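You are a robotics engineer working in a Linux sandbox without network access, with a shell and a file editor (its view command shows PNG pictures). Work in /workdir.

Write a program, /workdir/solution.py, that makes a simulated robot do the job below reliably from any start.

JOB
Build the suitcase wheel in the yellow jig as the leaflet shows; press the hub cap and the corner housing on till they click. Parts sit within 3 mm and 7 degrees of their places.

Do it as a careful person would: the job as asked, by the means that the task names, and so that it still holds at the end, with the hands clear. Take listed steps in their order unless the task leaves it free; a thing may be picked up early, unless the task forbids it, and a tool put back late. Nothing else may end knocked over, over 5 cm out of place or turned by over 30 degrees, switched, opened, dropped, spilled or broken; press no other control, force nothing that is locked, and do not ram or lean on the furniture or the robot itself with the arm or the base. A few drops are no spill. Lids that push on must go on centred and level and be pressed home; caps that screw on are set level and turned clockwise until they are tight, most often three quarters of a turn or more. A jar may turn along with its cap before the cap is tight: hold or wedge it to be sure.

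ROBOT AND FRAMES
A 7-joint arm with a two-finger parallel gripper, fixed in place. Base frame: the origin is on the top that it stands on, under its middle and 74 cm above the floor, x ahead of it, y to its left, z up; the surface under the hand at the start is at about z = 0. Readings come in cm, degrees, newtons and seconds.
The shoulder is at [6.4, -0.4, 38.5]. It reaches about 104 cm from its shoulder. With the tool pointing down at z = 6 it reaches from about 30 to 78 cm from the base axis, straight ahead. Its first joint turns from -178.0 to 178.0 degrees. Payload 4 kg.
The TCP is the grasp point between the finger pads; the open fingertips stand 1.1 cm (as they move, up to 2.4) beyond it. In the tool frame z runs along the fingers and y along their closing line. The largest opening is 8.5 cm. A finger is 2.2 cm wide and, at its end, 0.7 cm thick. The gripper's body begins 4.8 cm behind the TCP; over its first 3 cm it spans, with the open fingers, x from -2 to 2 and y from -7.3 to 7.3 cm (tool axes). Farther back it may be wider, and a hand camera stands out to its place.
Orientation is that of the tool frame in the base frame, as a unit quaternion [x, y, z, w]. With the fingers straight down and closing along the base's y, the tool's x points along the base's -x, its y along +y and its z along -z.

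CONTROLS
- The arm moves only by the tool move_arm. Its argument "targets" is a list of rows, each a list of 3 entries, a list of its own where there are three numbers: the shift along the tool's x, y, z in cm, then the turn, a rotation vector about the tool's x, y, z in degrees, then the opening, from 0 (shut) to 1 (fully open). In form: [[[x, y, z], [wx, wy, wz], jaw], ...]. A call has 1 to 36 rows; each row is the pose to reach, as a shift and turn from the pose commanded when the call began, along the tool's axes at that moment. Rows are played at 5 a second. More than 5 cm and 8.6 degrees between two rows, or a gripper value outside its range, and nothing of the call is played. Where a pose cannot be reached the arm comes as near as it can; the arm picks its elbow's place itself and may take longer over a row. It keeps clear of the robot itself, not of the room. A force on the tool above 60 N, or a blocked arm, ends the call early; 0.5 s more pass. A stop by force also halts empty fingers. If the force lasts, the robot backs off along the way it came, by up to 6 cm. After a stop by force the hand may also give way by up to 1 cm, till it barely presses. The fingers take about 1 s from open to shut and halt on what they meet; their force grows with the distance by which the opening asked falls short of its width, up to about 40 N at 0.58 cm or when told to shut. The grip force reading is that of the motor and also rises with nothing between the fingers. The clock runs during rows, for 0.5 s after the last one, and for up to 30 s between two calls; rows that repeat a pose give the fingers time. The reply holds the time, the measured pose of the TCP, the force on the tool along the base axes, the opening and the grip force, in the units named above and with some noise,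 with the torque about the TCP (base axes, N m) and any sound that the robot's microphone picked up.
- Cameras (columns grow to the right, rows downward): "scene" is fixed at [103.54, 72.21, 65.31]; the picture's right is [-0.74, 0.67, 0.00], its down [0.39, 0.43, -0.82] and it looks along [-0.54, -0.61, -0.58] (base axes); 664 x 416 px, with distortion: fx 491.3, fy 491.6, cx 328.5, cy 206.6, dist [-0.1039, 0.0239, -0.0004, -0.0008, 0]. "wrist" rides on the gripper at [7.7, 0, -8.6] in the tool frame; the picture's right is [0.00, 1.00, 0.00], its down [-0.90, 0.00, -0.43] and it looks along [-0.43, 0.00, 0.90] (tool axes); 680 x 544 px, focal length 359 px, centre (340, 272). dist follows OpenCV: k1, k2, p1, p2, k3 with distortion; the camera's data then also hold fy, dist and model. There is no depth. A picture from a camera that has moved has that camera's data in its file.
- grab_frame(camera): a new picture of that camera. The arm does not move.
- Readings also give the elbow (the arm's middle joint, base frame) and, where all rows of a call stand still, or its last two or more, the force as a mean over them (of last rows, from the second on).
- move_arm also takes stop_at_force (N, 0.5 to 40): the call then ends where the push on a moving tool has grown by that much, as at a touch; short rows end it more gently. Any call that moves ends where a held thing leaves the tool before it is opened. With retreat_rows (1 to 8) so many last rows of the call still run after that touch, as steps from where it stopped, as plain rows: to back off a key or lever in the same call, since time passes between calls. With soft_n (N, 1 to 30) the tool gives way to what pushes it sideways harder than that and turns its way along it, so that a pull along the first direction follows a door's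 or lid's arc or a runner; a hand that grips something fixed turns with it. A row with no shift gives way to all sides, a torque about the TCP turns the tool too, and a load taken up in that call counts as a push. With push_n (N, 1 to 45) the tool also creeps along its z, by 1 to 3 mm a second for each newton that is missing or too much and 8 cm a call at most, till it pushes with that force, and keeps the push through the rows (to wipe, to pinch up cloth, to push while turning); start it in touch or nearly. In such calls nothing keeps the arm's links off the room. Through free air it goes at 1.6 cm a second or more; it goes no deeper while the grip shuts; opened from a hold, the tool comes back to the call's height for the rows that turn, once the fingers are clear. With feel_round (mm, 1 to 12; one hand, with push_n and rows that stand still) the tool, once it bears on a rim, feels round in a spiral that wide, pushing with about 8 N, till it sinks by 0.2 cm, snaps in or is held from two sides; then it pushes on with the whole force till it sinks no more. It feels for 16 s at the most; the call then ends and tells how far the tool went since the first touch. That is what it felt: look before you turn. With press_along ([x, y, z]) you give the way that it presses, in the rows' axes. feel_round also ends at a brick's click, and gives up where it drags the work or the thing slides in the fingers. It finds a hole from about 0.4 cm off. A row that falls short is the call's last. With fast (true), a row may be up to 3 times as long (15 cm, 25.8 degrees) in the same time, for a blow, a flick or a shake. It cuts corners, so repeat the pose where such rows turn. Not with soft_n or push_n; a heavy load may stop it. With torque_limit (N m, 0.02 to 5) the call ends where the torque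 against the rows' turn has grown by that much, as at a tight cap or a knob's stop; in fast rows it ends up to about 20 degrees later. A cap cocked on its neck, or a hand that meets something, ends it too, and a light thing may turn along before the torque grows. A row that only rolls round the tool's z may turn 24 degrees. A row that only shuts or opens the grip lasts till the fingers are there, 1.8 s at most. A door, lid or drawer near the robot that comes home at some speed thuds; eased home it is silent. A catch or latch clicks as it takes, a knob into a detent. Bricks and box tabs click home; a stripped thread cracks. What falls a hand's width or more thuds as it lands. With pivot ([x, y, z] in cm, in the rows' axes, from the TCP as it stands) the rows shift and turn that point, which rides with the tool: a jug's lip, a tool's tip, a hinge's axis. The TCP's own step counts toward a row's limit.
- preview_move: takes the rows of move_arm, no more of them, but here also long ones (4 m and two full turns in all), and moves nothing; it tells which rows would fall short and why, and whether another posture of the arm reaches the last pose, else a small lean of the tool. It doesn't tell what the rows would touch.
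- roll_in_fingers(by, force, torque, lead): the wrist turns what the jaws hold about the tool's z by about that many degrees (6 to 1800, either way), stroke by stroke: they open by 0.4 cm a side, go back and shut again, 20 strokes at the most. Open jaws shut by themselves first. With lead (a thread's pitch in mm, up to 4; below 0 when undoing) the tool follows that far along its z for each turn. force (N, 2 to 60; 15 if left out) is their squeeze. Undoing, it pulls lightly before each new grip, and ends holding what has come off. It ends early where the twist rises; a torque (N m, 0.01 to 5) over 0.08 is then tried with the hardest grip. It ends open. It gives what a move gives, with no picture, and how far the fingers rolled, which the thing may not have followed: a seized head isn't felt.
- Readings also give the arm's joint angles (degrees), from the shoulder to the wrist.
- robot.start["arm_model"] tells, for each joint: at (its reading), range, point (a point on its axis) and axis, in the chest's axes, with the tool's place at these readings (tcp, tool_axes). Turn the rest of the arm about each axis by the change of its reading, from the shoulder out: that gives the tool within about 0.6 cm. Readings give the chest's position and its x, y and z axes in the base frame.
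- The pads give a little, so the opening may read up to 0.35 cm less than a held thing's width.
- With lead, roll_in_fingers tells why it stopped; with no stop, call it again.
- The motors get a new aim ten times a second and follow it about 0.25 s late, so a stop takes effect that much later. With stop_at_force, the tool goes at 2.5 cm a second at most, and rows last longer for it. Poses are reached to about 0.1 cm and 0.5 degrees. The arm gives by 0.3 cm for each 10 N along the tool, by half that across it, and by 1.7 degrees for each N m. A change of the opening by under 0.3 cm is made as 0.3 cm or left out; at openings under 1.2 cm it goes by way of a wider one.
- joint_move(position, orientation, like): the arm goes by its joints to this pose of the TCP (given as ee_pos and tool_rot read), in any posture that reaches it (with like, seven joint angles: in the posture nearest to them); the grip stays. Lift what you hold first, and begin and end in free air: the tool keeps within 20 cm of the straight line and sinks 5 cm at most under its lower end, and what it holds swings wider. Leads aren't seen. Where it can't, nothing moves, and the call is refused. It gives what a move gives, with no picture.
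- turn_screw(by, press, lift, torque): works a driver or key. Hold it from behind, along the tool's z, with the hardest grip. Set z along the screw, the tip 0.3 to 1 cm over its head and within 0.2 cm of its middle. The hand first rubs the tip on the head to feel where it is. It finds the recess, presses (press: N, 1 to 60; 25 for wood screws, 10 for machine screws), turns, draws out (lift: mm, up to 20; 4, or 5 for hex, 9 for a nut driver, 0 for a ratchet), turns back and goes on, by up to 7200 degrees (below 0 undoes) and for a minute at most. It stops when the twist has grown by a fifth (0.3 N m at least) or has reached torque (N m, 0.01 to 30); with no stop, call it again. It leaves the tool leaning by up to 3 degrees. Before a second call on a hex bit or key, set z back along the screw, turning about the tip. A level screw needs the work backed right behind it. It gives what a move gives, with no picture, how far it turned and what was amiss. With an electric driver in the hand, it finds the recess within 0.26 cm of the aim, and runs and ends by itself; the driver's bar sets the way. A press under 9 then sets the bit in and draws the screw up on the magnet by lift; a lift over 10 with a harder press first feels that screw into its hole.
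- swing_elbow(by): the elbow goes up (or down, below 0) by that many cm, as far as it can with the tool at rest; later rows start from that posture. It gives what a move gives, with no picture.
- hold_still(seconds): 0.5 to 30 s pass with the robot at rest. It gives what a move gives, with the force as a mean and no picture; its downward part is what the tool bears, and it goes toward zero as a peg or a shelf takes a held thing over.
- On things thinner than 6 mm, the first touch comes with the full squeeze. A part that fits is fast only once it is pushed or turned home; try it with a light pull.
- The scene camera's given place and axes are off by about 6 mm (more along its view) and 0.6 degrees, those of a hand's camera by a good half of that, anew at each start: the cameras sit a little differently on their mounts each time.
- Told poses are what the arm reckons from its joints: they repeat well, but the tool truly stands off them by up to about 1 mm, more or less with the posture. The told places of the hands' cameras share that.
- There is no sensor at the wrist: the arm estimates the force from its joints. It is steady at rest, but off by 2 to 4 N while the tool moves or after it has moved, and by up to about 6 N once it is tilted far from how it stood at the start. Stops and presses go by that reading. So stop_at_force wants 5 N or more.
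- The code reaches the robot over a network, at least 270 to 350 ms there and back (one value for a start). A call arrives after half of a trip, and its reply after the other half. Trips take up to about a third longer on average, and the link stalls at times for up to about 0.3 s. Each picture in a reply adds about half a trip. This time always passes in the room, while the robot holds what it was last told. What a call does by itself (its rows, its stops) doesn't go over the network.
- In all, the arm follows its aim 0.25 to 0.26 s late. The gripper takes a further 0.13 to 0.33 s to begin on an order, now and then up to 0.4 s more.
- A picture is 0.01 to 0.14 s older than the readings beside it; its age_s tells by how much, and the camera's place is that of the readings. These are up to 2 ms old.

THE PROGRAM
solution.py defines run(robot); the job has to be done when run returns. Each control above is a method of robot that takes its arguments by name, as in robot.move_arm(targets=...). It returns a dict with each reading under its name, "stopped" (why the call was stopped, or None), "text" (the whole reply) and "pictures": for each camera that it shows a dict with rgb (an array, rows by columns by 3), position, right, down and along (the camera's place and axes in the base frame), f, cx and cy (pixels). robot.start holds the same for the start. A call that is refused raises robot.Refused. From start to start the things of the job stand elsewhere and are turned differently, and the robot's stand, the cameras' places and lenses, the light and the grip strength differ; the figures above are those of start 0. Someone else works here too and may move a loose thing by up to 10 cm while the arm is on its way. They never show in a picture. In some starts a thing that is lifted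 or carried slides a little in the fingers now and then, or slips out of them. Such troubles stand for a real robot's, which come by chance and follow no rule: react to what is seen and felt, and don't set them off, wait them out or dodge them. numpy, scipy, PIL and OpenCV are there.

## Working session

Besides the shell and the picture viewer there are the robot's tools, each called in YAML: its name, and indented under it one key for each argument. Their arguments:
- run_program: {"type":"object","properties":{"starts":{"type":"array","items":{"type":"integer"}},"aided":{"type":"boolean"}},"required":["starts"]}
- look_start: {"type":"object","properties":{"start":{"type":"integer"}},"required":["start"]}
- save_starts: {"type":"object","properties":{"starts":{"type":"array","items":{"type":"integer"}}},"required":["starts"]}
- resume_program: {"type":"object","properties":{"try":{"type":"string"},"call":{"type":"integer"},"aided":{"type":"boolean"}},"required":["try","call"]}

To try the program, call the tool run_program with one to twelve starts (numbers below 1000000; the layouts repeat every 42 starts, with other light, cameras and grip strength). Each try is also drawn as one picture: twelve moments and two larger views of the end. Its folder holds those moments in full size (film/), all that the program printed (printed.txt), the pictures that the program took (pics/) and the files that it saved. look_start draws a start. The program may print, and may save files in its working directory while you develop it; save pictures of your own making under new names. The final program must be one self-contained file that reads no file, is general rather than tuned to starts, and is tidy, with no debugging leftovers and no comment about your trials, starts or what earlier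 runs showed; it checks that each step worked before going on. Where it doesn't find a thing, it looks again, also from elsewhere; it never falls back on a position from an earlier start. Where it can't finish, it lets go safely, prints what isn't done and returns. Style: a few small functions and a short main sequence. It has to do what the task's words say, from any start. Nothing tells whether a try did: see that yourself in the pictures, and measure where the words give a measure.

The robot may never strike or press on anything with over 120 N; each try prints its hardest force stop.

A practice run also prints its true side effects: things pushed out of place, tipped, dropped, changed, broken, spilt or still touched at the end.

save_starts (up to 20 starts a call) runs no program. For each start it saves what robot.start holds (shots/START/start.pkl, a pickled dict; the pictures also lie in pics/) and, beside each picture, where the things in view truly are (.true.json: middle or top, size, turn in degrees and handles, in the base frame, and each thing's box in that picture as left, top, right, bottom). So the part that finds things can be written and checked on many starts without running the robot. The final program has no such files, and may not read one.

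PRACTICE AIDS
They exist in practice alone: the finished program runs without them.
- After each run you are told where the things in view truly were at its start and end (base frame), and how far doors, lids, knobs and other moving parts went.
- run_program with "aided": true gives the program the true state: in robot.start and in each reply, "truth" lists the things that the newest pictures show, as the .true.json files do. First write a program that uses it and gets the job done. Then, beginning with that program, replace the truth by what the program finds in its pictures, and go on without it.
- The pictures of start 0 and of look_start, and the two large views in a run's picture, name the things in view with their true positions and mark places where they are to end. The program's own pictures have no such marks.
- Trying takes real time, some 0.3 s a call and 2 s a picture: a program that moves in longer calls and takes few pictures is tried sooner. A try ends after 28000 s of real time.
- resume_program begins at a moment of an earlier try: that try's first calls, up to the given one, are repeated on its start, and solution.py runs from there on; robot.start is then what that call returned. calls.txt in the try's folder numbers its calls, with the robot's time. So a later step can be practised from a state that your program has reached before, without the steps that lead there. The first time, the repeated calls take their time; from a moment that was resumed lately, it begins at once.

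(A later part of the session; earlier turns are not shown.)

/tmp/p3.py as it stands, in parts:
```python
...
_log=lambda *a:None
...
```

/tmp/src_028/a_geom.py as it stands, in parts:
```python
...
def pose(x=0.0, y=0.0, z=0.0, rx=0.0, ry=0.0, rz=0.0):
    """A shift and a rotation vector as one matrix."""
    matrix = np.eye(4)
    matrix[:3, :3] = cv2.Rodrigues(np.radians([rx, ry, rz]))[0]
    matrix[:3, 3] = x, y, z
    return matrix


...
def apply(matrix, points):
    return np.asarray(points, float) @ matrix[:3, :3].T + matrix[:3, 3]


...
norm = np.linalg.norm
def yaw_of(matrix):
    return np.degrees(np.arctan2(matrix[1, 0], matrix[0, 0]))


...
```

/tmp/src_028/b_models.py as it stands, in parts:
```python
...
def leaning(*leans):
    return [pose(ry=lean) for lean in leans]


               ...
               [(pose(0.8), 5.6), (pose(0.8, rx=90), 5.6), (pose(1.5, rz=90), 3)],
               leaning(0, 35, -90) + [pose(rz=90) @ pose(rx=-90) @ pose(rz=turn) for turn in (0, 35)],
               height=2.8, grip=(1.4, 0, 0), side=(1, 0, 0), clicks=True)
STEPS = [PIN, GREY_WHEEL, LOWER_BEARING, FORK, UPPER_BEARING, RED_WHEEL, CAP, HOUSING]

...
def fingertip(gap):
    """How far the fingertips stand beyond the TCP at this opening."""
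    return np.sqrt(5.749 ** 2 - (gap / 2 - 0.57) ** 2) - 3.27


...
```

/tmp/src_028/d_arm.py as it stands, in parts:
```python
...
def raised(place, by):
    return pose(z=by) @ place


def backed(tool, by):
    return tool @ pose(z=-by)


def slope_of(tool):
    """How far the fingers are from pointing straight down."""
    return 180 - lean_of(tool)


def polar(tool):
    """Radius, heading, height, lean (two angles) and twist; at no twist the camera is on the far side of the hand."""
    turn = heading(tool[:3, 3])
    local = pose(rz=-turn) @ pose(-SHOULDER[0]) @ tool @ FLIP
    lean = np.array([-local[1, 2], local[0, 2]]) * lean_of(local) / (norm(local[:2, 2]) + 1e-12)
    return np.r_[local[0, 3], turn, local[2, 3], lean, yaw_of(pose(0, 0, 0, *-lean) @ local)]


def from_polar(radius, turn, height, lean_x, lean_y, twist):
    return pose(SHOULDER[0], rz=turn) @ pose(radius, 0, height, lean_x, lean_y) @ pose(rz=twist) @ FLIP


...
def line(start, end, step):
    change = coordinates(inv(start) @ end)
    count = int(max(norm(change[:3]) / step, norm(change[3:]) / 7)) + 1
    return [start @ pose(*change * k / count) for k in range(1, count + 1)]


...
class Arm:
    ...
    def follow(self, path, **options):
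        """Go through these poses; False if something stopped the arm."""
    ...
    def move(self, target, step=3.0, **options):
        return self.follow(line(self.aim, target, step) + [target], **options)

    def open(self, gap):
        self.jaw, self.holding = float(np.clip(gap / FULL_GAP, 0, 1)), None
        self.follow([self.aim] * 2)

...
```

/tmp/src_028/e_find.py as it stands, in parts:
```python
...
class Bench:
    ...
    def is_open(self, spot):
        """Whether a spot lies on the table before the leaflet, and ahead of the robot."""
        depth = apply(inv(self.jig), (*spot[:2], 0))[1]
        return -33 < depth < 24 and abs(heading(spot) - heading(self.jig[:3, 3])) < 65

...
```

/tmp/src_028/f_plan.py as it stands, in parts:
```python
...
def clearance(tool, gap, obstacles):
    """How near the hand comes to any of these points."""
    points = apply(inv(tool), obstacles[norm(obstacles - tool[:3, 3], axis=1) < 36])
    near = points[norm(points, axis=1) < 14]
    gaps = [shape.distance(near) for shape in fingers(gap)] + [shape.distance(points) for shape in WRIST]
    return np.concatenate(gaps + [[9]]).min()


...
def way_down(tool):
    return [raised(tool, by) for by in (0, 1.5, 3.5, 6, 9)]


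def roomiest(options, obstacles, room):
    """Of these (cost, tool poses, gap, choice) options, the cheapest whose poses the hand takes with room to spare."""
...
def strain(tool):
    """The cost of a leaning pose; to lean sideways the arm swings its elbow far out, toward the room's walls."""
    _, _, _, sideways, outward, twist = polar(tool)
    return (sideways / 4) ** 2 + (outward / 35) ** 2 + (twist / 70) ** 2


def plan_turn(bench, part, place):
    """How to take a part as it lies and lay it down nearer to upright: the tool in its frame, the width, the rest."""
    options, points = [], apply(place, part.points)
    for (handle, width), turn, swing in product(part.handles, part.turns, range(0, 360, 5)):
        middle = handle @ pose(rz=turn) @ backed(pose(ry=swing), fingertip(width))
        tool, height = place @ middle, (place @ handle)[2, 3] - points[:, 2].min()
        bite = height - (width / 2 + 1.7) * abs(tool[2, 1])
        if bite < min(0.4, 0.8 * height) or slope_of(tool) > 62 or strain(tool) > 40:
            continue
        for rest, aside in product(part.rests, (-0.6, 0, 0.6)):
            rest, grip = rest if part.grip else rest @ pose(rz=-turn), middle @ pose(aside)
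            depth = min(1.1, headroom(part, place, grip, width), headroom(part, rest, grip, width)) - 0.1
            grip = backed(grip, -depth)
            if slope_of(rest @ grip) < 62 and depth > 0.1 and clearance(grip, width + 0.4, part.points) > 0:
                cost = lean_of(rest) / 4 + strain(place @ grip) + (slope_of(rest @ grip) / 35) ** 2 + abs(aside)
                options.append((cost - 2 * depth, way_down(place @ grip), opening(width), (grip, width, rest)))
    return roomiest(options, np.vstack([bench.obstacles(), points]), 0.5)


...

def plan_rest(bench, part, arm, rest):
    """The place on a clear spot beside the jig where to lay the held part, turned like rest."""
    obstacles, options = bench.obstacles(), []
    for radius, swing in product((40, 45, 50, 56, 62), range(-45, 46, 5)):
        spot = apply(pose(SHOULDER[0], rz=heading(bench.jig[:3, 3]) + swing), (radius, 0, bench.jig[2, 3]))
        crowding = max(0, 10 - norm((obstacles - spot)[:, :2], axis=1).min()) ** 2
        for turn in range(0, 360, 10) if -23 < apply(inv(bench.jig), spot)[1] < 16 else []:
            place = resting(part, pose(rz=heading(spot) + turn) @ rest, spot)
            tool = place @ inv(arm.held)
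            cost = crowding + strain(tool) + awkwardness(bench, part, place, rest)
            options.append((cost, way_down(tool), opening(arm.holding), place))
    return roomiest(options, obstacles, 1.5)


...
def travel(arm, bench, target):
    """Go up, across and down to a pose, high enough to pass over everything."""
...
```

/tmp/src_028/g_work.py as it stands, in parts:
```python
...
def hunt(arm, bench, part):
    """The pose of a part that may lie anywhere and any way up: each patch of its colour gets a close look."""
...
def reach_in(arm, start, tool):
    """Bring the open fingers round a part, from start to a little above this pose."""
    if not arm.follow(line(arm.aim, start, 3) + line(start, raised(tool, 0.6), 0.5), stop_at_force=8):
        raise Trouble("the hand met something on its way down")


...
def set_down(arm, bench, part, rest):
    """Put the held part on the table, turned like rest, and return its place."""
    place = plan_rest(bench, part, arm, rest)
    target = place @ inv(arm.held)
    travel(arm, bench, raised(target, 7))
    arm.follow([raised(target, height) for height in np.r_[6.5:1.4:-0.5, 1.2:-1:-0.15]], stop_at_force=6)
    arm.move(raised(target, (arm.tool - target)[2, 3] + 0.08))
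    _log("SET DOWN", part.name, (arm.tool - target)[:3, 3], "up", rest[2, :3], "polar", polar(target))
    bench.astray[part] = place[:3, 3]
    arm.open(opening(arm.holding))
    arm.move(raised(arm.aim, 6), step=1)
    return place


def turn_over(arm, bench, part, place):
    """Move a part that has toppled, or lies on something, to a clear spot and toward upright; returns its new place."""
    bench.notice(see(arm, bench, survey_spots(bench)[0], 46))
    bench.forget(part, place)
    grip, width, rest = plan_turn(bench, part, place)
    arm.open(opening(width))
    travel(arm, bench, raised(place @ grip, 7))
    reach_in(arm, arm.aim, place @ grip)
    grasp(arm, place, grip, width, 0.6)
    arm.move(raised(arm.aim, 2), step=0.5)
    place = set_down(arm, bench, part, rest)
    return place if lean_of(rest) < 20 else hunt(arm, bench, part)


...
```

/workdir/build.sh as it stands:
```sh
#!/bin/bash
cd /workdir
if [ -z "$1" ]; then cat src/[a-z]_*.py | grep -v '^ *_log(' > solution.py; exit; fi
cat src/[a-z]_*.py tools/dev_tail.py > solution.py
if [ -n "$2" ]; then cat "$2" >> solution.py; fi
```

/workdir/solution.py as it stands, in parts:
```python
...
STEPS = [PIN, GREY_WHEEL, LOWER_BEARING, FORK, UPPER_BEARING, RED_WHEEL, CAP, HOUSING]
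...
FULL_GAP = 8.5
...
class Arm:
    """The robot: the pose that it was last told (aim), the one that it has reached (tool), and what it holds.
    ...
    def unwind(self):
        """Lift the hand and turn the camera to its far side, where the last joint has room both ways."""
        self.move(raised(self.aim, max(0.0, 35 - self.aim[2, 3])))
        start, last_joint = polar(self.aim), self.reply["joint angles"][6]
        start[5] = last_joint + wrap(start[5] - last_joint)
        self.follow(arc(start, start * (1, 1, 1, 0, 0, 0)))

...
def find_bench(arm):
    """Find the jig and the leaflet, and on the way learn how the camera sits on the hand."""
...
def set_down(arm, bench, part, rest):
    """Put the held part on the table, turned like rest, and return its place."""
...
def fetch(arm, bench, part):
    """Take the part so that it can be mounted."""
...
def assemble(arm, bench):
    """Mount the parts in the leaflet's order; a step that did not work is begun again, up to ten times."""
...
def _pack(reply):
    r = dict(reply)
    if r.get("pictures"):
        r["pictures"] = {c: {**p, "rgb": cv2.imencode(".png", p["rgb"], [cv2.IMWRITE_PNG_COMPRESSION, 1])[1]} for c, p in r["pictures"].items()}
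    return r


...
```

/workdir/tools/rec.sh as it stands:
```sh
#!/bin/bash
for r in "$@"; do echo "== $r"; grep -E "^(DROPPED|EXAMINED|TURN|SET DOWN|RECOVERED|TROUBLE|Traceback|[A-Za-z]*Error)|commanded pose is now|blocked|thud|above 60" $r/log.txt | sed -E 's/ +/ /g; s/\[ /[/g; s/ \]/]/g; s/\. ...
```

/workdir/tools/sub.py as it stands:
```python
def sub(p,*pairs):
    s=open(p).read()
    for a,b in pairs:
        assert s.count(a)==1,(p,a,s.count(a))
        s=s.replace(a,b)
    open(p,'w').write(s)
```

View /workdir/runs/028_start31/film.png

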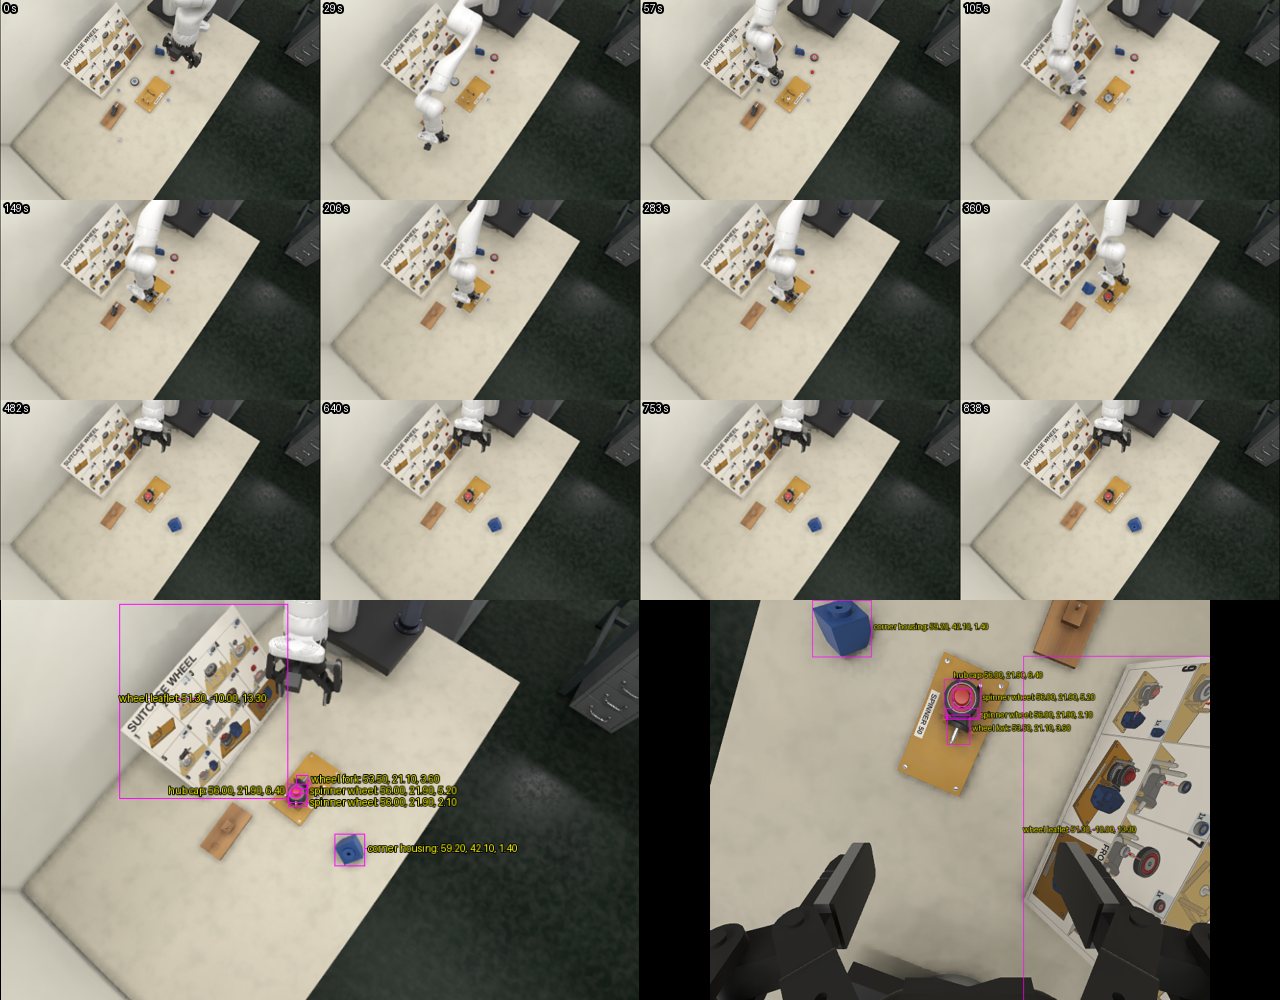

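```bash
cd /workdir; export OMP_NUM_THREADS=1; python3 - <<'EOF'
import sys; sys.path.insert(0,'tools')
from sub import sub
sub('src/b_models.py',
("""               leaning(0, 35, -90) + [pose(rz=90) @ pose(rx=-90) @ pose(rz=turn) for turn in (0, 35)],
""","""               leaning(0, 35, -90) + [pose(rz=90) @ pose(rx=-90) @ pose(rz=turn) for turn in (0, 35)]
               + [pose(ry=51) @ pose(rx=135)],
"""))
sub('src/f_plan.py',
("""            if slope_of(rest @ grip) < 62 and depth > 0.1 and clearance(grip, width + 0.4, part.points) > 0:
""","""            finger_below = abs((rest @ grip)[2, 1]) > 0.5
            if slope_of(rest @ grip) > 62 or finger_below or depth < 0.1:
                continue
            if clearance(grip, width + 0.4, part.points) > 0:
"""),
("""def plan_rest(bench, part, arm, rest):""",'''def crowding(spot, obstacles):
    """The cost of a spot on the table that has other things near it."""
    return max(0, 10 - norm((obstacles - spot)[:, :2], axis=1).min()) ** 2


def plan_shove(bench, part, place):
    """The tool poses between which the shut fingertips push a part, off its middle, toward a clear spot."""
    obstacles, points, options = bench.obstacles(), apply(place, part.points), []
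    middle, (low, high) = points.mean(0), np.percentile(points[:, 2], (0, 100))
    size = norm((points - middle)[:, :2], axis=1).max()
    for turn, lean, side in product(range(0, 360, 20), (0, 20, 40), (-1, 1)):
        path = pose(*middle[:2], low + 0.2 * (high - low) + lean / 100, rz=turn) @ pose(y=side * size / 3)
        behind = size + 2 + (high - low) * np.tan(np.radians(lean))
        way = [backed(from_polar(*polar(path @ pose(along))[:3], 0, -lean, 0), fingertip(0))
               for along in np.linspace(-behind, 3, 8)]
        goal = path @ pose(size + 3)
        if bench.is_open(goal[:3, 3]):
            cost = abs(polar(goal)[0] - 50) + crowding(goal[:3, 3], obstacles) / 10 + lean / 10
            options.append((cost, way_down(way[0]) + way, 0, (way[0], way[-1])))
    return roomiest(options, obstacles, 0.7)


def plan_rest(bench, part, arm, rest):'''),
("""        crowding = max(0, 10 - norm((obstacles - spot)[:, :2], axis=1).min()) ** 2
""","""        crowded = crowding(spot, obstacles)
"""),
("cost = crowding + strain(tool)","cost = crowded + strain(tool)"))
sub('src/g_work.py',
('''def turn_over(arm, bench, part, place):''','''def shove(arm, bench, part, place):
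    """Push a part that no grip fits a little way, so that it comes to lie differently; returns its new place."""
    start, end = plan_shove(bench, part, place)
    _log("SHOVE", part.name, place[:3, 3], "yaw %.0f" % yaw_of(place), polar(start), "to", end[:3, 3])
    arm.open(0)
    travel(arm, bench, raised(start, 7))
    reach_in(arm, arm.aim, start)
    arm.follow([start] + line(start, end, 0.5), stop_at_force=8)
    bench.astray[part] = arm.tool[:3, 3]
    arm.move(raised(arm.aim, 7), step=1)
    return hunt(arm, bench, part)


def turn_over(arm, bench, part, place):'''),
("""    grip, width, rest = plan_turn(bench, part, place)
""","""    try:
        grip, width, rest = plan_turn(bench, part, place)
    except Trouble:
        return shove(arm, bench, part, place)
"""))
EOF
./build.sh dev; cat tools/load.py | head -20
sed -e 's/ups=\[(-.78,.44,-.44),(0,-1,0),(1,0,0),(0,0,1)\]; k=7/ups=[(-.78,.44,-.44)]; k=7; jobs=[]/' -e 's/for yaw,rad in ((0,40),(70,50),(140,60),(210,33),(280,70)):/for yaw,rad in [(y,r) for r in (35,50,68) for y in range(0,360,45)]:/' -e 's/HOUSING:\[(0,0,1),(1,0,0),(0,-1,0)\]/HOUSING:[(0,0,1),(1,0,0),(0,-1,0),(-.6,.3,-.3)]/' -e 's/except Trouble as t: out+=" FAIL"/except Trouble as t:\n        try: a,e=plan_shove(b,part,place); out+=" SHOVE "+str(polar(a).round())+str(polar(e)[:2].round())\n        except Trouble: out+=" FAIL"/' /tmp/p3.py > /tmp/p4.py; time timeout 550 python3 /tmp/p4.py housing v
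```

```text
import glob,pickle,json,time,sys
sys.path.insert(0,'/workdir/tools')
for _f in sorted(glob.glob('/workdir/src/[a-z]_*.py')): exec(compile(open(_f).read(),_f,'exec'))
from mont import mont
np.set_printoptions(precision=2,suppress=True,linewidth=200)
exec(open('/workdir/tools/draw.py').read())
def load_calls(folder):
    calls=pickle.load(open(folder+'/calls.pkl','rb'))
    for _,_,r in calls:
        if isinstance(r,dict) and r.get('pictures'):
            for p in r['pictures'].values(): p['rgb']=cv2.imdecode(p['rgb'],1)
    return calls
up0 y0 r35     (2 51 32)>(6 -50 -138)R5w6 (-2 -40 37)>(-5 -39 38)R5w6 (-2 -40 37)>(-5 -39 38)R5w6 (-2 -40 37)>(-5 -39 38)R5w6 (-2 -40 37)>(-5 -39 38)R5w6 (-2 -40 37)>(-5 -39 38)R5w6
up0 y45 r35    (0 28 69)>(11 -26 -87)R5w6 (-2 -24 89)>(10 -25 120)R5w6 (-2 -51 30)>(0 35 -1)R1w6 mount
up0 y90 r35    (16 48 17)>(0 -40 1)R1w6 (0 0 1)>(0 0 61)R0w6 mount
up0 y135 r35   (-3 35 55)>(1 -60 1)R1w6 (0 0 0)>(0 0 61)R0w6 mount
up0 y180 r35   (0 26 -88)>(-10 -25 69)R5w6 (13 -29 75)>(-39 -46 140)R1w6 (0 0 -40)>(0 0 61)R0w6 mount
up0 y225 r35   (-4 33 -48)>(-11 -31 104)R5w6 (0 -25 -71)>(-10 -25 -102)R5w6 (3 -25 82)>(-5 -28 61)R5w6 (8 -31 65)>(-39 -46 140)R1w6 (0 0 -40)>(0 0 61)R0w6 mount
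up0 y270 r35   (-22 46 -8)>(-9 50 -25)R5w6 (4 -24 -89)>(10 -24 -68)R5w6 (-7 -59 22)>(0 25 0)R1w6 mount
up0 y315 r35   (21 -16 -27)>(10 -25 -60)R5w6 (-2 -51 30)>(0 35 -1)R1w6 mount
up0 y0 r50     (2 -26 -84)>(-10 -25 -111)R5w6 (13 -29 75)>(-39 -46 140)R1w6 (0 0 -40)>(0 0 61)R0w6 mount
up0 y45 r50    (1 28 68)>(11 -26 -87)R5w6 (-2 -24 89)>(10 -25 120)R5w6 (-2 -51 30)>(0 35 -1)R1w6 mount
up0 y90 r50    (0 28 -72)>(5 -28 119)R5w6 (-2 -51 30)>(0 35 -1)R1w6 mount
up0 y135 r50   (-3 35 55)>(1 -60 1)R1w6 (0 0 0)>(0 0 61)R0w6 mount
up0 y180 r50   (-1 26 -87)>(-10 -25 69)R5w6 (13 -29 75)>(-39 -46 140)R1w6 (0 0 -40)>(0 0 61)R0w6 mount
up0 y225 r50   (2 -30 65)>(6 -30 74)R5w6 (0 -25 71)>(10 -25 102)R5w6 (-17 -57 11)>(0 25 0)R1w6 mount
up0 y270 r50   (-16 -52 16)>(0 35 -1)R1w6 mount
up0 y315 r50   (4 -35 56)>(-39 -45 139)R1w6 (0 0 -40)>(0 0 61)R0w6 mount
up0 y0 r68     (2 -26 -84)>(-10 -25 -111)R5w6 (13 -29 75)>(-39 -46 140)R1w6 (0 0 -40)>(0 0 61)R0w6 mount
up0 y45 r68    (2 -36 -45)>(2 -36 -46)R5w6 (-1 27 66)>(11 -26 -87)R5w6 (-2 -24 89)>(10 -25 120)R5w6 (-2 -51 30)>(0 35 -1)R1w6 mount
up0 y90 r68    (23 -55 -8)>(6 -59 -25)R5w6 (1 24 -88)>(10 -25 120)R5w6 (-2 -51 30)>(0 35 -1)R1w6 mount
up0 y135 r68   SHOVE [ 75.  45.   4.  -0. -20.   0.][64. 42.]
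up0 y180 r68   (1 -60 32)>(-6 -59 25)R5w6 (-5 -61 23)>(-6 -59 25)R5w6 (-5 -61 23)>(-6 -59 25)R5w6 (-5 -61 23)>(-6 -59 25)R5w6 (-5 -61 23)>(-6 -59 25)R5w6 (-5 -61 23)>(-6 -59 25)R5w6
up0 y225 r68   (2 -30 66)>(6 -30 74)R5w6 (0 -25 71)>(10 -25 102)R5w6 (-17 -57 11)>(0 25 0)R1w6 mount
up0 y270 r68   (-14 -57 17)>(0 30 -1)R1w6 mount
up0 y315 r68   (4 -35 56)>(-39 -45 139)R1w6 (0 0 -40)>(0 0 61)R0w6 mount
real	0m23.399s
user	0m44.770s
sys	0m0.235s
```

```bash
cd /workdir; export OMP_NUM_THREADS=1; python3 - <<'EOF'
import sys; sys.path.insert(0,'tools')
from sub import sub
sub('src/b_models.py',
("""(0, 35)]
               + [pose(ry=51) @ pose(rx=135)],
""","""(0, 35)],
"""))
sub('src/f_plan.py',
("""            finger_below = abs((rest @ grip)[2, 1]) > 0.5
            if slope_of(rest @ grip) > 62 or finger_below or depth < 0.1:
                continue
            if clearance(grip, width + 0.4, part.points) > 0:
""","""            if slope_of(rest @ grip) < 62 and depth > 0.1 and clearance(grip, width + 0.4, part.points) > 0:
"""))
sub('src/g_work.py',
("""    arm.move(raised(arm.aim, 6), step=1)
    return place
""","""    arm.move(backed(arm.aim, 4), step=0.7)
    arm.move(raised(arm.aim, 4), step=1)
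    return place
"""),
('''"""Put the held part on the table, turned like rest, and return its place."""''','''"""Put the held part on the table, turned like rest, draw the fingers out from round it, and return its place."""'''))
EOF
./build.sh dev; sed -i 's/,(-.6,.3,-.3)\]/]/' /tmp/p4.py; time timeout 550 python3 /tmp/p4.py housing v | cut -c1-150
```

```text
up0 y0 r35     (22 15 22)>(0 -62 112)R1w6 mount
up0 y45 r35    (6 26 67)>(0 -62 112)R1w6 mount
up0 y90 r35    (0 28 -72)>(7 -57 -69)R1w6 (0 0 31)>(0 0 61)R0w6 mount
up0 y135 r35   (-1 46 -36)>(3 -56 -94)R1w6 (0 0 -10)>(0 0 61)R0w6 mount
up0 y180 r35   (0 26 -88)>(-6 -60 -115)R4w6 (0 0 -41)>(0 0 91)R3w6 (0 -45 0)>(0 45 0)R0w3 mount
up0 y225 r35   (-21 -18 58)>(7 -57 -69)R1w6 (0 0 31)>(0 0 61)R0w6 mount
up0 y270 r35   (-25 -16 6)>(-3 -56 -103)R4w6 (0 0 -21)>(0 0 91)R3w6 (0 -45 0)>(0 45 0)R0w3 mount
up0 y315 r35   (21 -16 -27)>(2 -59 108)R1w6 (0 0 31)>(0 0 61)R0w6 mount
up0 y0 r50     (2 -26 -84)>(-6 -60 65)R4w6 (0 0 -41)>(0 0 91)R3w6 (0 -45 0)>(0 45 0)R0w3 mount
up0 y45 r50    (6 26 66)>(0 -62 112)R1w6 mount
up0 y90 r50    (0 28 -72)>(7 -57 -69)R1w6 (0 0 31)>(0 0 61)R0w6 mount
up0 y135 r50   (-3 35 55)>(1 -60 1)R1w6 (0 0 0)>(0 0 61)R0w6 mount
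up0 y180 r50   (-1 26 -87)>(-6 -60 -115)R4w6 (0 0 -41)>(0 0 91)R3w6 (0 -45 0)>(0 45 0)R0w3 mount
up0 y225 r50   (-7 -26 64)>(0 -62 -68)R1w6 mount
up0 y270 r50   (-2 -28 -75)>(7 -57 111)R1w6 (0 0 31)>(0 0 61)R0w6 mount
up0 y315 r50   (4 -35 56)>(-39 -45 139)R1w6 (0 0 -40)>(0 0 61)R0w6 mount
up0 y0 r68     (2 -26 -84)>(-6 -60 65)R4w6 (0 0 -41)>(0 0 91)R3w6 (0 -45 0)>(0 45 0)R0w3 mount
up0 y45 r68    (17 -21 -41)>(0 -62 68)R4w6 (0 0 -41)>(0 0 91)R3w6 (0 -45 0)>(0 45 0)R0w3 mount
up0 y90 r68    SHOVE [ 75.  45.   4.  -0. -20.  -0.][64. 42.]
up0 y135 r68   SHOVE [ 75.  45.   4.  -0. -20.   0.][64. 42.]
up0 y180 r68   (-23 -13 19)>(0 -62 -68)R1w6 mount
up0 y225 r68   (-7 -26 64)>(0 -62 -68)R1w6 mount
up0 y270 r68   (-1 -28 -75)>(7 -57 111)R1w6 (0 0 31)>(0 0 61)R0w6 mount
up0 y315 r68   (2 -46 -36)>(3 -56 86)R1w6 (0 0 -10)>(0 0 61)R0w6 mount
real	0m15.486s
user	0m29.941s
sys	0m0.130s
```

```bash
cd /workdir; cat > tools/x_resume.py <<'EOF'


# ---- resume experiment: the first DONE parts are mounted, the next one lies astray at WHERE
_Rec = _Recorder


class _Recorder(_Rec):
    def __init__(self, robot):
        start = dict(robot.start)
        if "ee_pos" not in start:
            start.update(robot.hold_still(seconds=0.5))
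        start["pictures"] = {c: robot.grab_frame(camera=c)["pictures"][c] for c in ("wrist", "scene")}
        self._robot, self.start, self.Refused = robot, start, robot.Refused
        self.calls = [("start", {}, _pack(start))]


def _run(robot):
    arm = Arm(robot)
    arm.open(FULL_GAP)
    arm.unwind()
    bench = find_bench(arm)
    bench.mounted = STEPS[:DONE]
    bench.astray[STEPS[DONE]] = np.array(WHERE)
    if ONLY_FETCH:
        fetch(arm, bench, STEPS[DONE]); _log("RECOVERED"); set_down(arm, bench, STEPS[DONE], STEPS[DONE].rests[0])
    else:
        assemble(arm, bench)
EOF
./build.sh dev tools/x_resume.py; echo 'DONE, WHERE, ONLY_FETCH = 7, (50., 12., 3.), False' >> solution.py; sed -i 's/TURN|/TURN|SHOVE|/' tools/rec.sh; sed -n '204,207p' runs/028_start31/calls.txt | cut -c1-120; tail -2 runs/028_start31/calls.txt | cut -c1-120; tail -2 runs/027_start3/calls.txt | cut -c1-120
```

```text
204 357.9 s move_arm
205 360.2 s move_arm
206 361.6 s move_arm
207 363.3 s move_arm
362 836.8 s move_arm
363 838.0 s move_arm
79 193.5 s move_arm
80 193.9 s grab_frame
```

resume_program:
  try: "028_start31"
  call: 206

```text
start 31: the program ran to its end; ended at 573 s after 77 calls; force stops 0; side effects: none; picture: runs/029_start31/film.png
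truly, at the start (base frame, cm): axle pin middle [83.3, 23.5, 2.7], turned -138.0 degrees; spinner wheel middle [52.8, 9.1, 0.7], turned 9.0 degrees; ball bearing middle [62.3, 4.8, 0.3], turned -68.0 degrees; wheel fork middle [72.2, 10.9, 2.5], turned 20.0 degrees; ball bearing middle [50.0, 31.0, 0.3], turned -93.0 degrees; spinner wheel middle [26.3, 18.3, 0.7], turned 170.0 degrees; hub cap middle [34.7, 22.8, 0.6], turned 88.0 degrees; corner housing middle [28.4, 9.3, 2.8], turned -122.0 degrees
truly, at the end (base frame, cm): spinner wheel middle [56.0, 21.9, 2.1], turned 2.0 degrees; wheel fork middle [53.5, 21.1, 3.6], turned -42.0 degrees; spinner wheel middle [56.0, 21.9, 5.2], turned 125.0 degrees; hub cap middle [56.1, 21.9, 6.4], turned 48.0 degrees; corner housing middle [49.9, 20.9, 3.6], turned 0.0 degrees; fork board middle [75.2, 12.0, 1.3], turned -177.0 degrees; wheel leaflet middle [51.3, -10.0, 13.3], turned -176.0 degrees
```

resume_program:
  try: "028_start31"
  call: 363

```text
start 31: the program ran to its end; ended at 1333 s after 168 calls; force stops 0; side effects: none; picture: runs/030_start31/film.png
truly, at the start (base frame, cm): axle pin middle [83.3, 23.5, 2.7], turned -138.0 degrees; spinner wheel middle [52.8, 9.1, 0.7], turned 9.0 degrees; ball bearing middle [62.3, 4.8, 0.3], turned -68.0 degrees; wheel fork middle [72.2, 10.9, 2.5], turned 20.0 degrees; ball bearing middle [50.0, 31.0, 0.3], turned -93.0 degrees; spinner wheel middle [26.3, 18.3, 0.7], turned 170.0 degrees; hub cap middle [34.7, 22.8, 0.6], turned 88.0 degrees; corner housing middle [28.4, 9.3, 2.8], turned -122.0 degrees
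truly, at the end (base frame, cm): spinner wheel middle [56.0, 21.9, 2.1], turned 1.0 degrees; wheel fork middle [53.5, 21.1, 3.6], turned -15.0 degrees; spinner wheel middle [56.1, 21.9, 5.2], turned 126.0 degrees; hub cap middle [56.1, 21.9, 6.4], turned 48.0 degrees; corner housing middle [49.8, 20.9, 3.6], turned 0.0 degrees; fork board middle [75.2, 12.0, 1.3], turned -177.0 degrees; wheel leaflet middle [51.3, -10.0, 13.3], turned -176.0 degrees
corner housing: it slipped out of the fingers
```

```bash
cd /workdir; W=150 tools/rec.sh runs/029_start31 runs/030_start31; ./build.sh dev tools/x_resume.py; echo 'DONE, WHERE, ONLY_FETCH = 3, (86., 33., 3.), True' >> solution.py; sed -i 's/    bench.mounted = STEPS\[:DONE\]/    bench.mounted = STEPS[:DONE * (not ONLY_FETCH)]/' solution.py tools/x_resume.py
```

```text
== runs/029_start31
EXAMINED corner housing [58.26 8.81] m 0.40 [58.31 9.03 1.34] lean 116 
TURN corner housing at [59.3 7.9 3.2] lean 116 polar [54 8 3 2 26 85.] -> lean 35 slope 60 tip in part [1.37 -1.02 0.]
SET DOWN corner housing [-0.03 -0.02 -0.2] up [-0.57 0 0.82] polar [61.31 42.5 5.31 -4.35 -60.06 105.16]
EXAMINED corner housing [49.76 40.78] m 0.44 [50.03 40.97 2.9] lean 0 
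TURN corner housing at [48.49 39.14 2.9] lean 0 polar [59 43 4 -0 -0 7.] -> lean 0 slope 0 tip in part [0.8 0 -1.]
SET DOWN corner housing [0.02 -0.03 0.11] up [0 0 1.] polar [49.98 62.4 3.3 -0 -0 61.14]
== runs/030_start31
EXAMINED corner housing [58.84 42.08] m 0.42 [59 42.06 1.43] lean 116 
SHOVE corner housing [60.41 42.58 3.28] yaw -160 [74.36 35.35 3.6 -0 -20 -0.] to [55.96 39.09 3.6]
EXAMINED corner housing [52.85 41.59] m 0.39 [52.85 41.68 1.41] lean 117 
SHOVE corner housing [54.36 41.68 3.25] yaw 180 [68.24 38.52 3.5 -0 -0 -0.] to [50.47 39.25 3.5]
EXAMINED corner housing [47.15 41.4] m 0.42 [47.11 41.49 1.39] lean 116 
TURN corner housing at [48.42 40.77 3.25] lean 116 polar [59 43 4 18 21 68.] -> lean 35 slope 57 tip in part [1.39 -0.85 0.]
SET DOWN corner housing [0.02 -0.04 -0.16] up [-0.57 0 0.82] polar [61.2 42.37 5.45 7.25 -56.93 110.73]
EXAMINED corner housing [50.53 40.19] m 0.47 [50.77 40.44 2.84] lean 0 
TURN corner housing at [49.64 38.34 2.84] lean 0 polar [59 42 4 0 -0 20.] -> lean 0 slope 0 tip in part [0.8 0 -1.]
#82 move n=26 t=1095.7 p=[29.09, 44.36, 7.51] F=[0.6, -1.2, 0.7] gap=1.68 el=64 q7=48 {'stop_at_force': 6} stopped in row 7: the held thing left the t
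TROUBLE corner housing it slipped out of the fingers
EXAMINED corner housing [26.06 46.51] m 0.45 [25.99 46.5 1.34] lean 116 
TURN corner housing at [25.94 47.99 3.21] lean 116 polar [52 67 4 -11 34 69.] -> lean 35 slope 60 tip in part [1.51 -0 0.06]
SET DOWN corner housing [0.02 0.02 0.01] up [-0.57 0 0.82] polar [54.53 48.03 5.36 0.59 -60 0.56]
EXAMINED corner housing [39.26 36.88] m 0.41 [39.52 36.98 2.32] lean 90 
TURN corner housing at [39.52 36.95 -0.07] lean 90 polar [49 48 2 4 -44 6.] -> lean 0 slope 45 tip in part [0.86 -0 -0.79]
SET DOWN corner housing [-0.05 -0.02 0.19] up [0 0 1.] polar [45.52 67.99 3.57 -0.47 45 0.6]
TURN corner housing at [22.26 40.16 2.93] lean 0 polar [44 68 4 -0 0 1.] -> lean 0 slope 0 tip in part [0.8 0 -1.]
SET DOWN corner housing [-0.06 -0.01 0.09] up [0 0 1.] polar [49.98 62.45 3.35 -0 -0 61.14]
```

resume_program:
  try: "027_start3"
  call: 79
  aided: true

```text
start 3: the program ran to its end; ended at 287 s after 35 calls; force stops 0; side effects: none; picture: runs/031_start3/film.png
truly, at the start (base frame, cm): axle pin middle [55.9, 12.4, 2.7], turned -30.0 degrees; spinner wheel middle [77.4, 27.0, 0.7], turned -159.0 degrees; ball bearing middle [44.8, 32.4, 0.3], turned 63.0 degrees; wheel fork middle [69.5, 16.0, 2.5], turned 11.0 degrees; ball bearing middle [22.4, 27.5, 0.3], turned 118.0 degrees; spinner wheel middle [25.1, 21.0, 0.7], turned 167.0 degrees; hub cap middle [28.5, 30.5, 0.6], turned -48.0 degrees; corner housing middle [32.5, 12.4, 2.8], turned -132.0 degrees
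truly, at the end (base frame, cm): axle pin middle [55.9, 12.4, 2.7], turned -30.0 degrees; spinner wheel middle [77.5, 27.2, 0.7], turned -157.0 degrees; ball bearing middle [44.8, 32.4, 0.3], turned 63.0 degrees; wheel fork middle [85.5, 35.1, 1.6], turned 75.0 degrees; ball bearing middle [22.4, 27.5, 0.3], turned 118.0 degrees; spinner wheel middle [25.1, 21.0, 0.7], turned 167.0 degrees; hub cap middle [28.5, 30.5, 0.6], turned -48.0 degrees; corner housing middle [23.5, 41.1, 2.8], turned -57.0 degrees; wheel leaflet middle [39.5, -5.6, 13.3], turned -171.0 degrees; fork board middle [72.7, 16.5, 1.3], turned 175.0 degrees
place)
                 ~~~~~~~~~~^^^^^^^^^^^^^^^^^^^^
  File "solution.py", line 1026, in plan_shove
    return roomiest(options, obstacles, 0.7)
  File "solution.py", line 929, in roomiest
    raise Trouble("the hand has no room to get there")
<run_path>.Trouble: the hand has no room to get there
```

```bash
cd /workdir; W=150 tools/rec.sh runs/031_start3 | head -6; sed -i 's/product(range(0, 360, 20), (0, 20, 40), (-1, 1))/product(range(0, 360, 20), (0, 20, 40, 55), (-1, 1))/' src/f_plan.py; ./build.sh dev tools/x_resume.py; echo 'DONE, WHERE, ONLY_FETCH = 3, (86., 33., 3.), True' >> solution.py
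```

```text
== runs/031_start3
EXAMINED wheel fork [85.86 32.47] m 0.45 [86.55 32.93 1.59] lean 92 fork [86.5, 32.9, 1.6] t96
SHOVE wheel fork [83.93 32.68 1.05] yaw 6 [88.6 17.03 2.93 -0 -40 -0.] to [81.86 33.25 2.93]
EXAMINED wheel fork [84.72 34.99] m 0.44 [85.57 35.09 1.55] lean 90 fork [85.5, 35.1, 1.6] t96
Traceback (most recent call last):
Traceback (most recent call last):
```

resume_program:
  try: "027_start3"
  call: 79
  aided: true

```text
start 3: the program ran to its end; ended at 576 s after 123 calls; force stops 0; side effects: none; picture: runs/032_start3/film.png
truly, at the start (base frame, cm): axle pin middle [55.9, 12.4, 2.7], turned -30.0 degrees; spinner wheel middle [77.4, 27.0, 0.7], turned -159.0 degrees; ball bearing middle [44.8, 32.4, 0.3], turned 63.0 degrees; wheel fork middle [69.5, 16.0, 2.5], turned 11.0 degrees; ball bearing middle [22.4, 27.5, 0.3], turned 118.0 degrees; spinner wheel middle [25.1, 21.0, 0.7], turned 167.0 degrees; hub cap middle [28.5, 30.5, 0.6], turned -48.0 degrees; corner housing middle [32.5, 12.4, 2.8], turned -132.0 degrees
truly, at the end (base frame, cm): axle pin middle [55.9, 12.4, 2.7], turned -30.0 degrees; spinner wheel middle [77.5, 27.2, 0.7], turned -157.0 degrees; ball bearing middle [44.8, 32.4, 0.3], turned 63.0 degrees; wheel fork middle [41.0, 43.4, 1.6], turned 154.0 degrees; spinner wheel middle [25.1, 21.0, 0.7], turned 167.0 degrees; hub cap middle [28.5, 30.5, 0.6], turned -48.0 degrees; corner housing middle [23.5, 41.1, 2.8], turned -57.0 degrees; fork board middle [72.7, 16.5, 1.3], turned 175.0 degrees
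, line 1681, in _run
    fetch(arm, bench, STEPS[DONE]); _log("RECOVERED"); set_down(arm, bench, STEPS[DONE], STEPS[DONE].rests[0])
    ~~~~~^^^^^^^^^^^^^^^^^^^^^^^^^
  File "solution.py", line 1287, in fetch
    raise Trouble("it does not come upright")
<run_path>.Trouble: it does not come upright
```

```bash
cd /workdir; W=150 tools/rec.sh runs/032_start3 | head -20
```

```text
== runs/032_start3
EXAMINED wheel fork [85.86 32.47] m 0.43 [86.56 32.91 1.54] lean 88 fork [86.5, 32.9, 1.6] t96
SHOVE wheel fork [83.94 32.62 1.01] yaw 6 [88.6 17.01 2.89 -0 -40 -0.] to [81.87 33.22 2.89]
EXAMINED wheel fork [84.81 34.83] m 0.43 [85.63 34.64 1.56] lean 89 fork [85.6, 34.6, 1.6] t96
SHOVE wheel fork [83.04 35.14 1.03] yaw -11 [88.24 18.27 2.92 -0 -40 -0.] to [80.96 34.96 2.92]
EXAMINED wheel fork [84.26 36.6] m 0.47 [85.02 36.62 1.61] lean 90 fork [85.0, 36.6, 1.6] t96
SHOVE wheel fork [82.54 37.49 1.07] yaw -19 [88.32 19.6 2.97 -0 -40 -0.] to [80.38 36.93 2.97]
EXAMINED wheel fork [83.53 38.59] m 0.45 [84.36 38.62 1.54] lean 91 fork [84.3, 38.6, 1.6] t96
SHOVE wheel fork [81.87 39.45 1.] yaw -18 [92.09 21.08 2.57 -0 -55 -0.] to [79.2 37.59 2.57]
EXAMINED wheel fork [82.21 40.78] m 0.43 [83.01 40.61 1.59] lean 91 fork [83.0, 40.6, 1.6] t96
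TURN wheel fork at [80.78 42.01 1.04] lean 91 polar [87 26 3 -3 -35 -66.] -> lean 90 slope 34 tip in part [5.94 0.86 -0.08]
SET DOWN wheel fork [-0.03 -0.08 -0.04] up [-0.1 0.99 0.] polar [62 38.35 3.07 -8.39 -33.4 -75.67]
EXAMINED wheel fork [51.96 41.17] m 0.47 [52.68 40.42 1.56] lean 90 fork [52.6, 40.4, 1.6] t96
TURN wheel fork at [50.34 41.63 1.03] lean 90 polar [62 38 3 8 -29 -69.] -> lean 11 slope 60 tip in part [5.88 0.66 -0.19]
SET DOWN wheel fork [-0.06 -0.06 -0.05] up [0.19 0.05 0.98] polar [54.75 54.17 3.17 5.37 -60.2 76.27]
Traceback (most recent call last):
```

```bash
cd /workdir; ./build.sh dev; rm -rf /tmp/src_033; cp -r src /tmp/src_033
```

```text
(no output)
```

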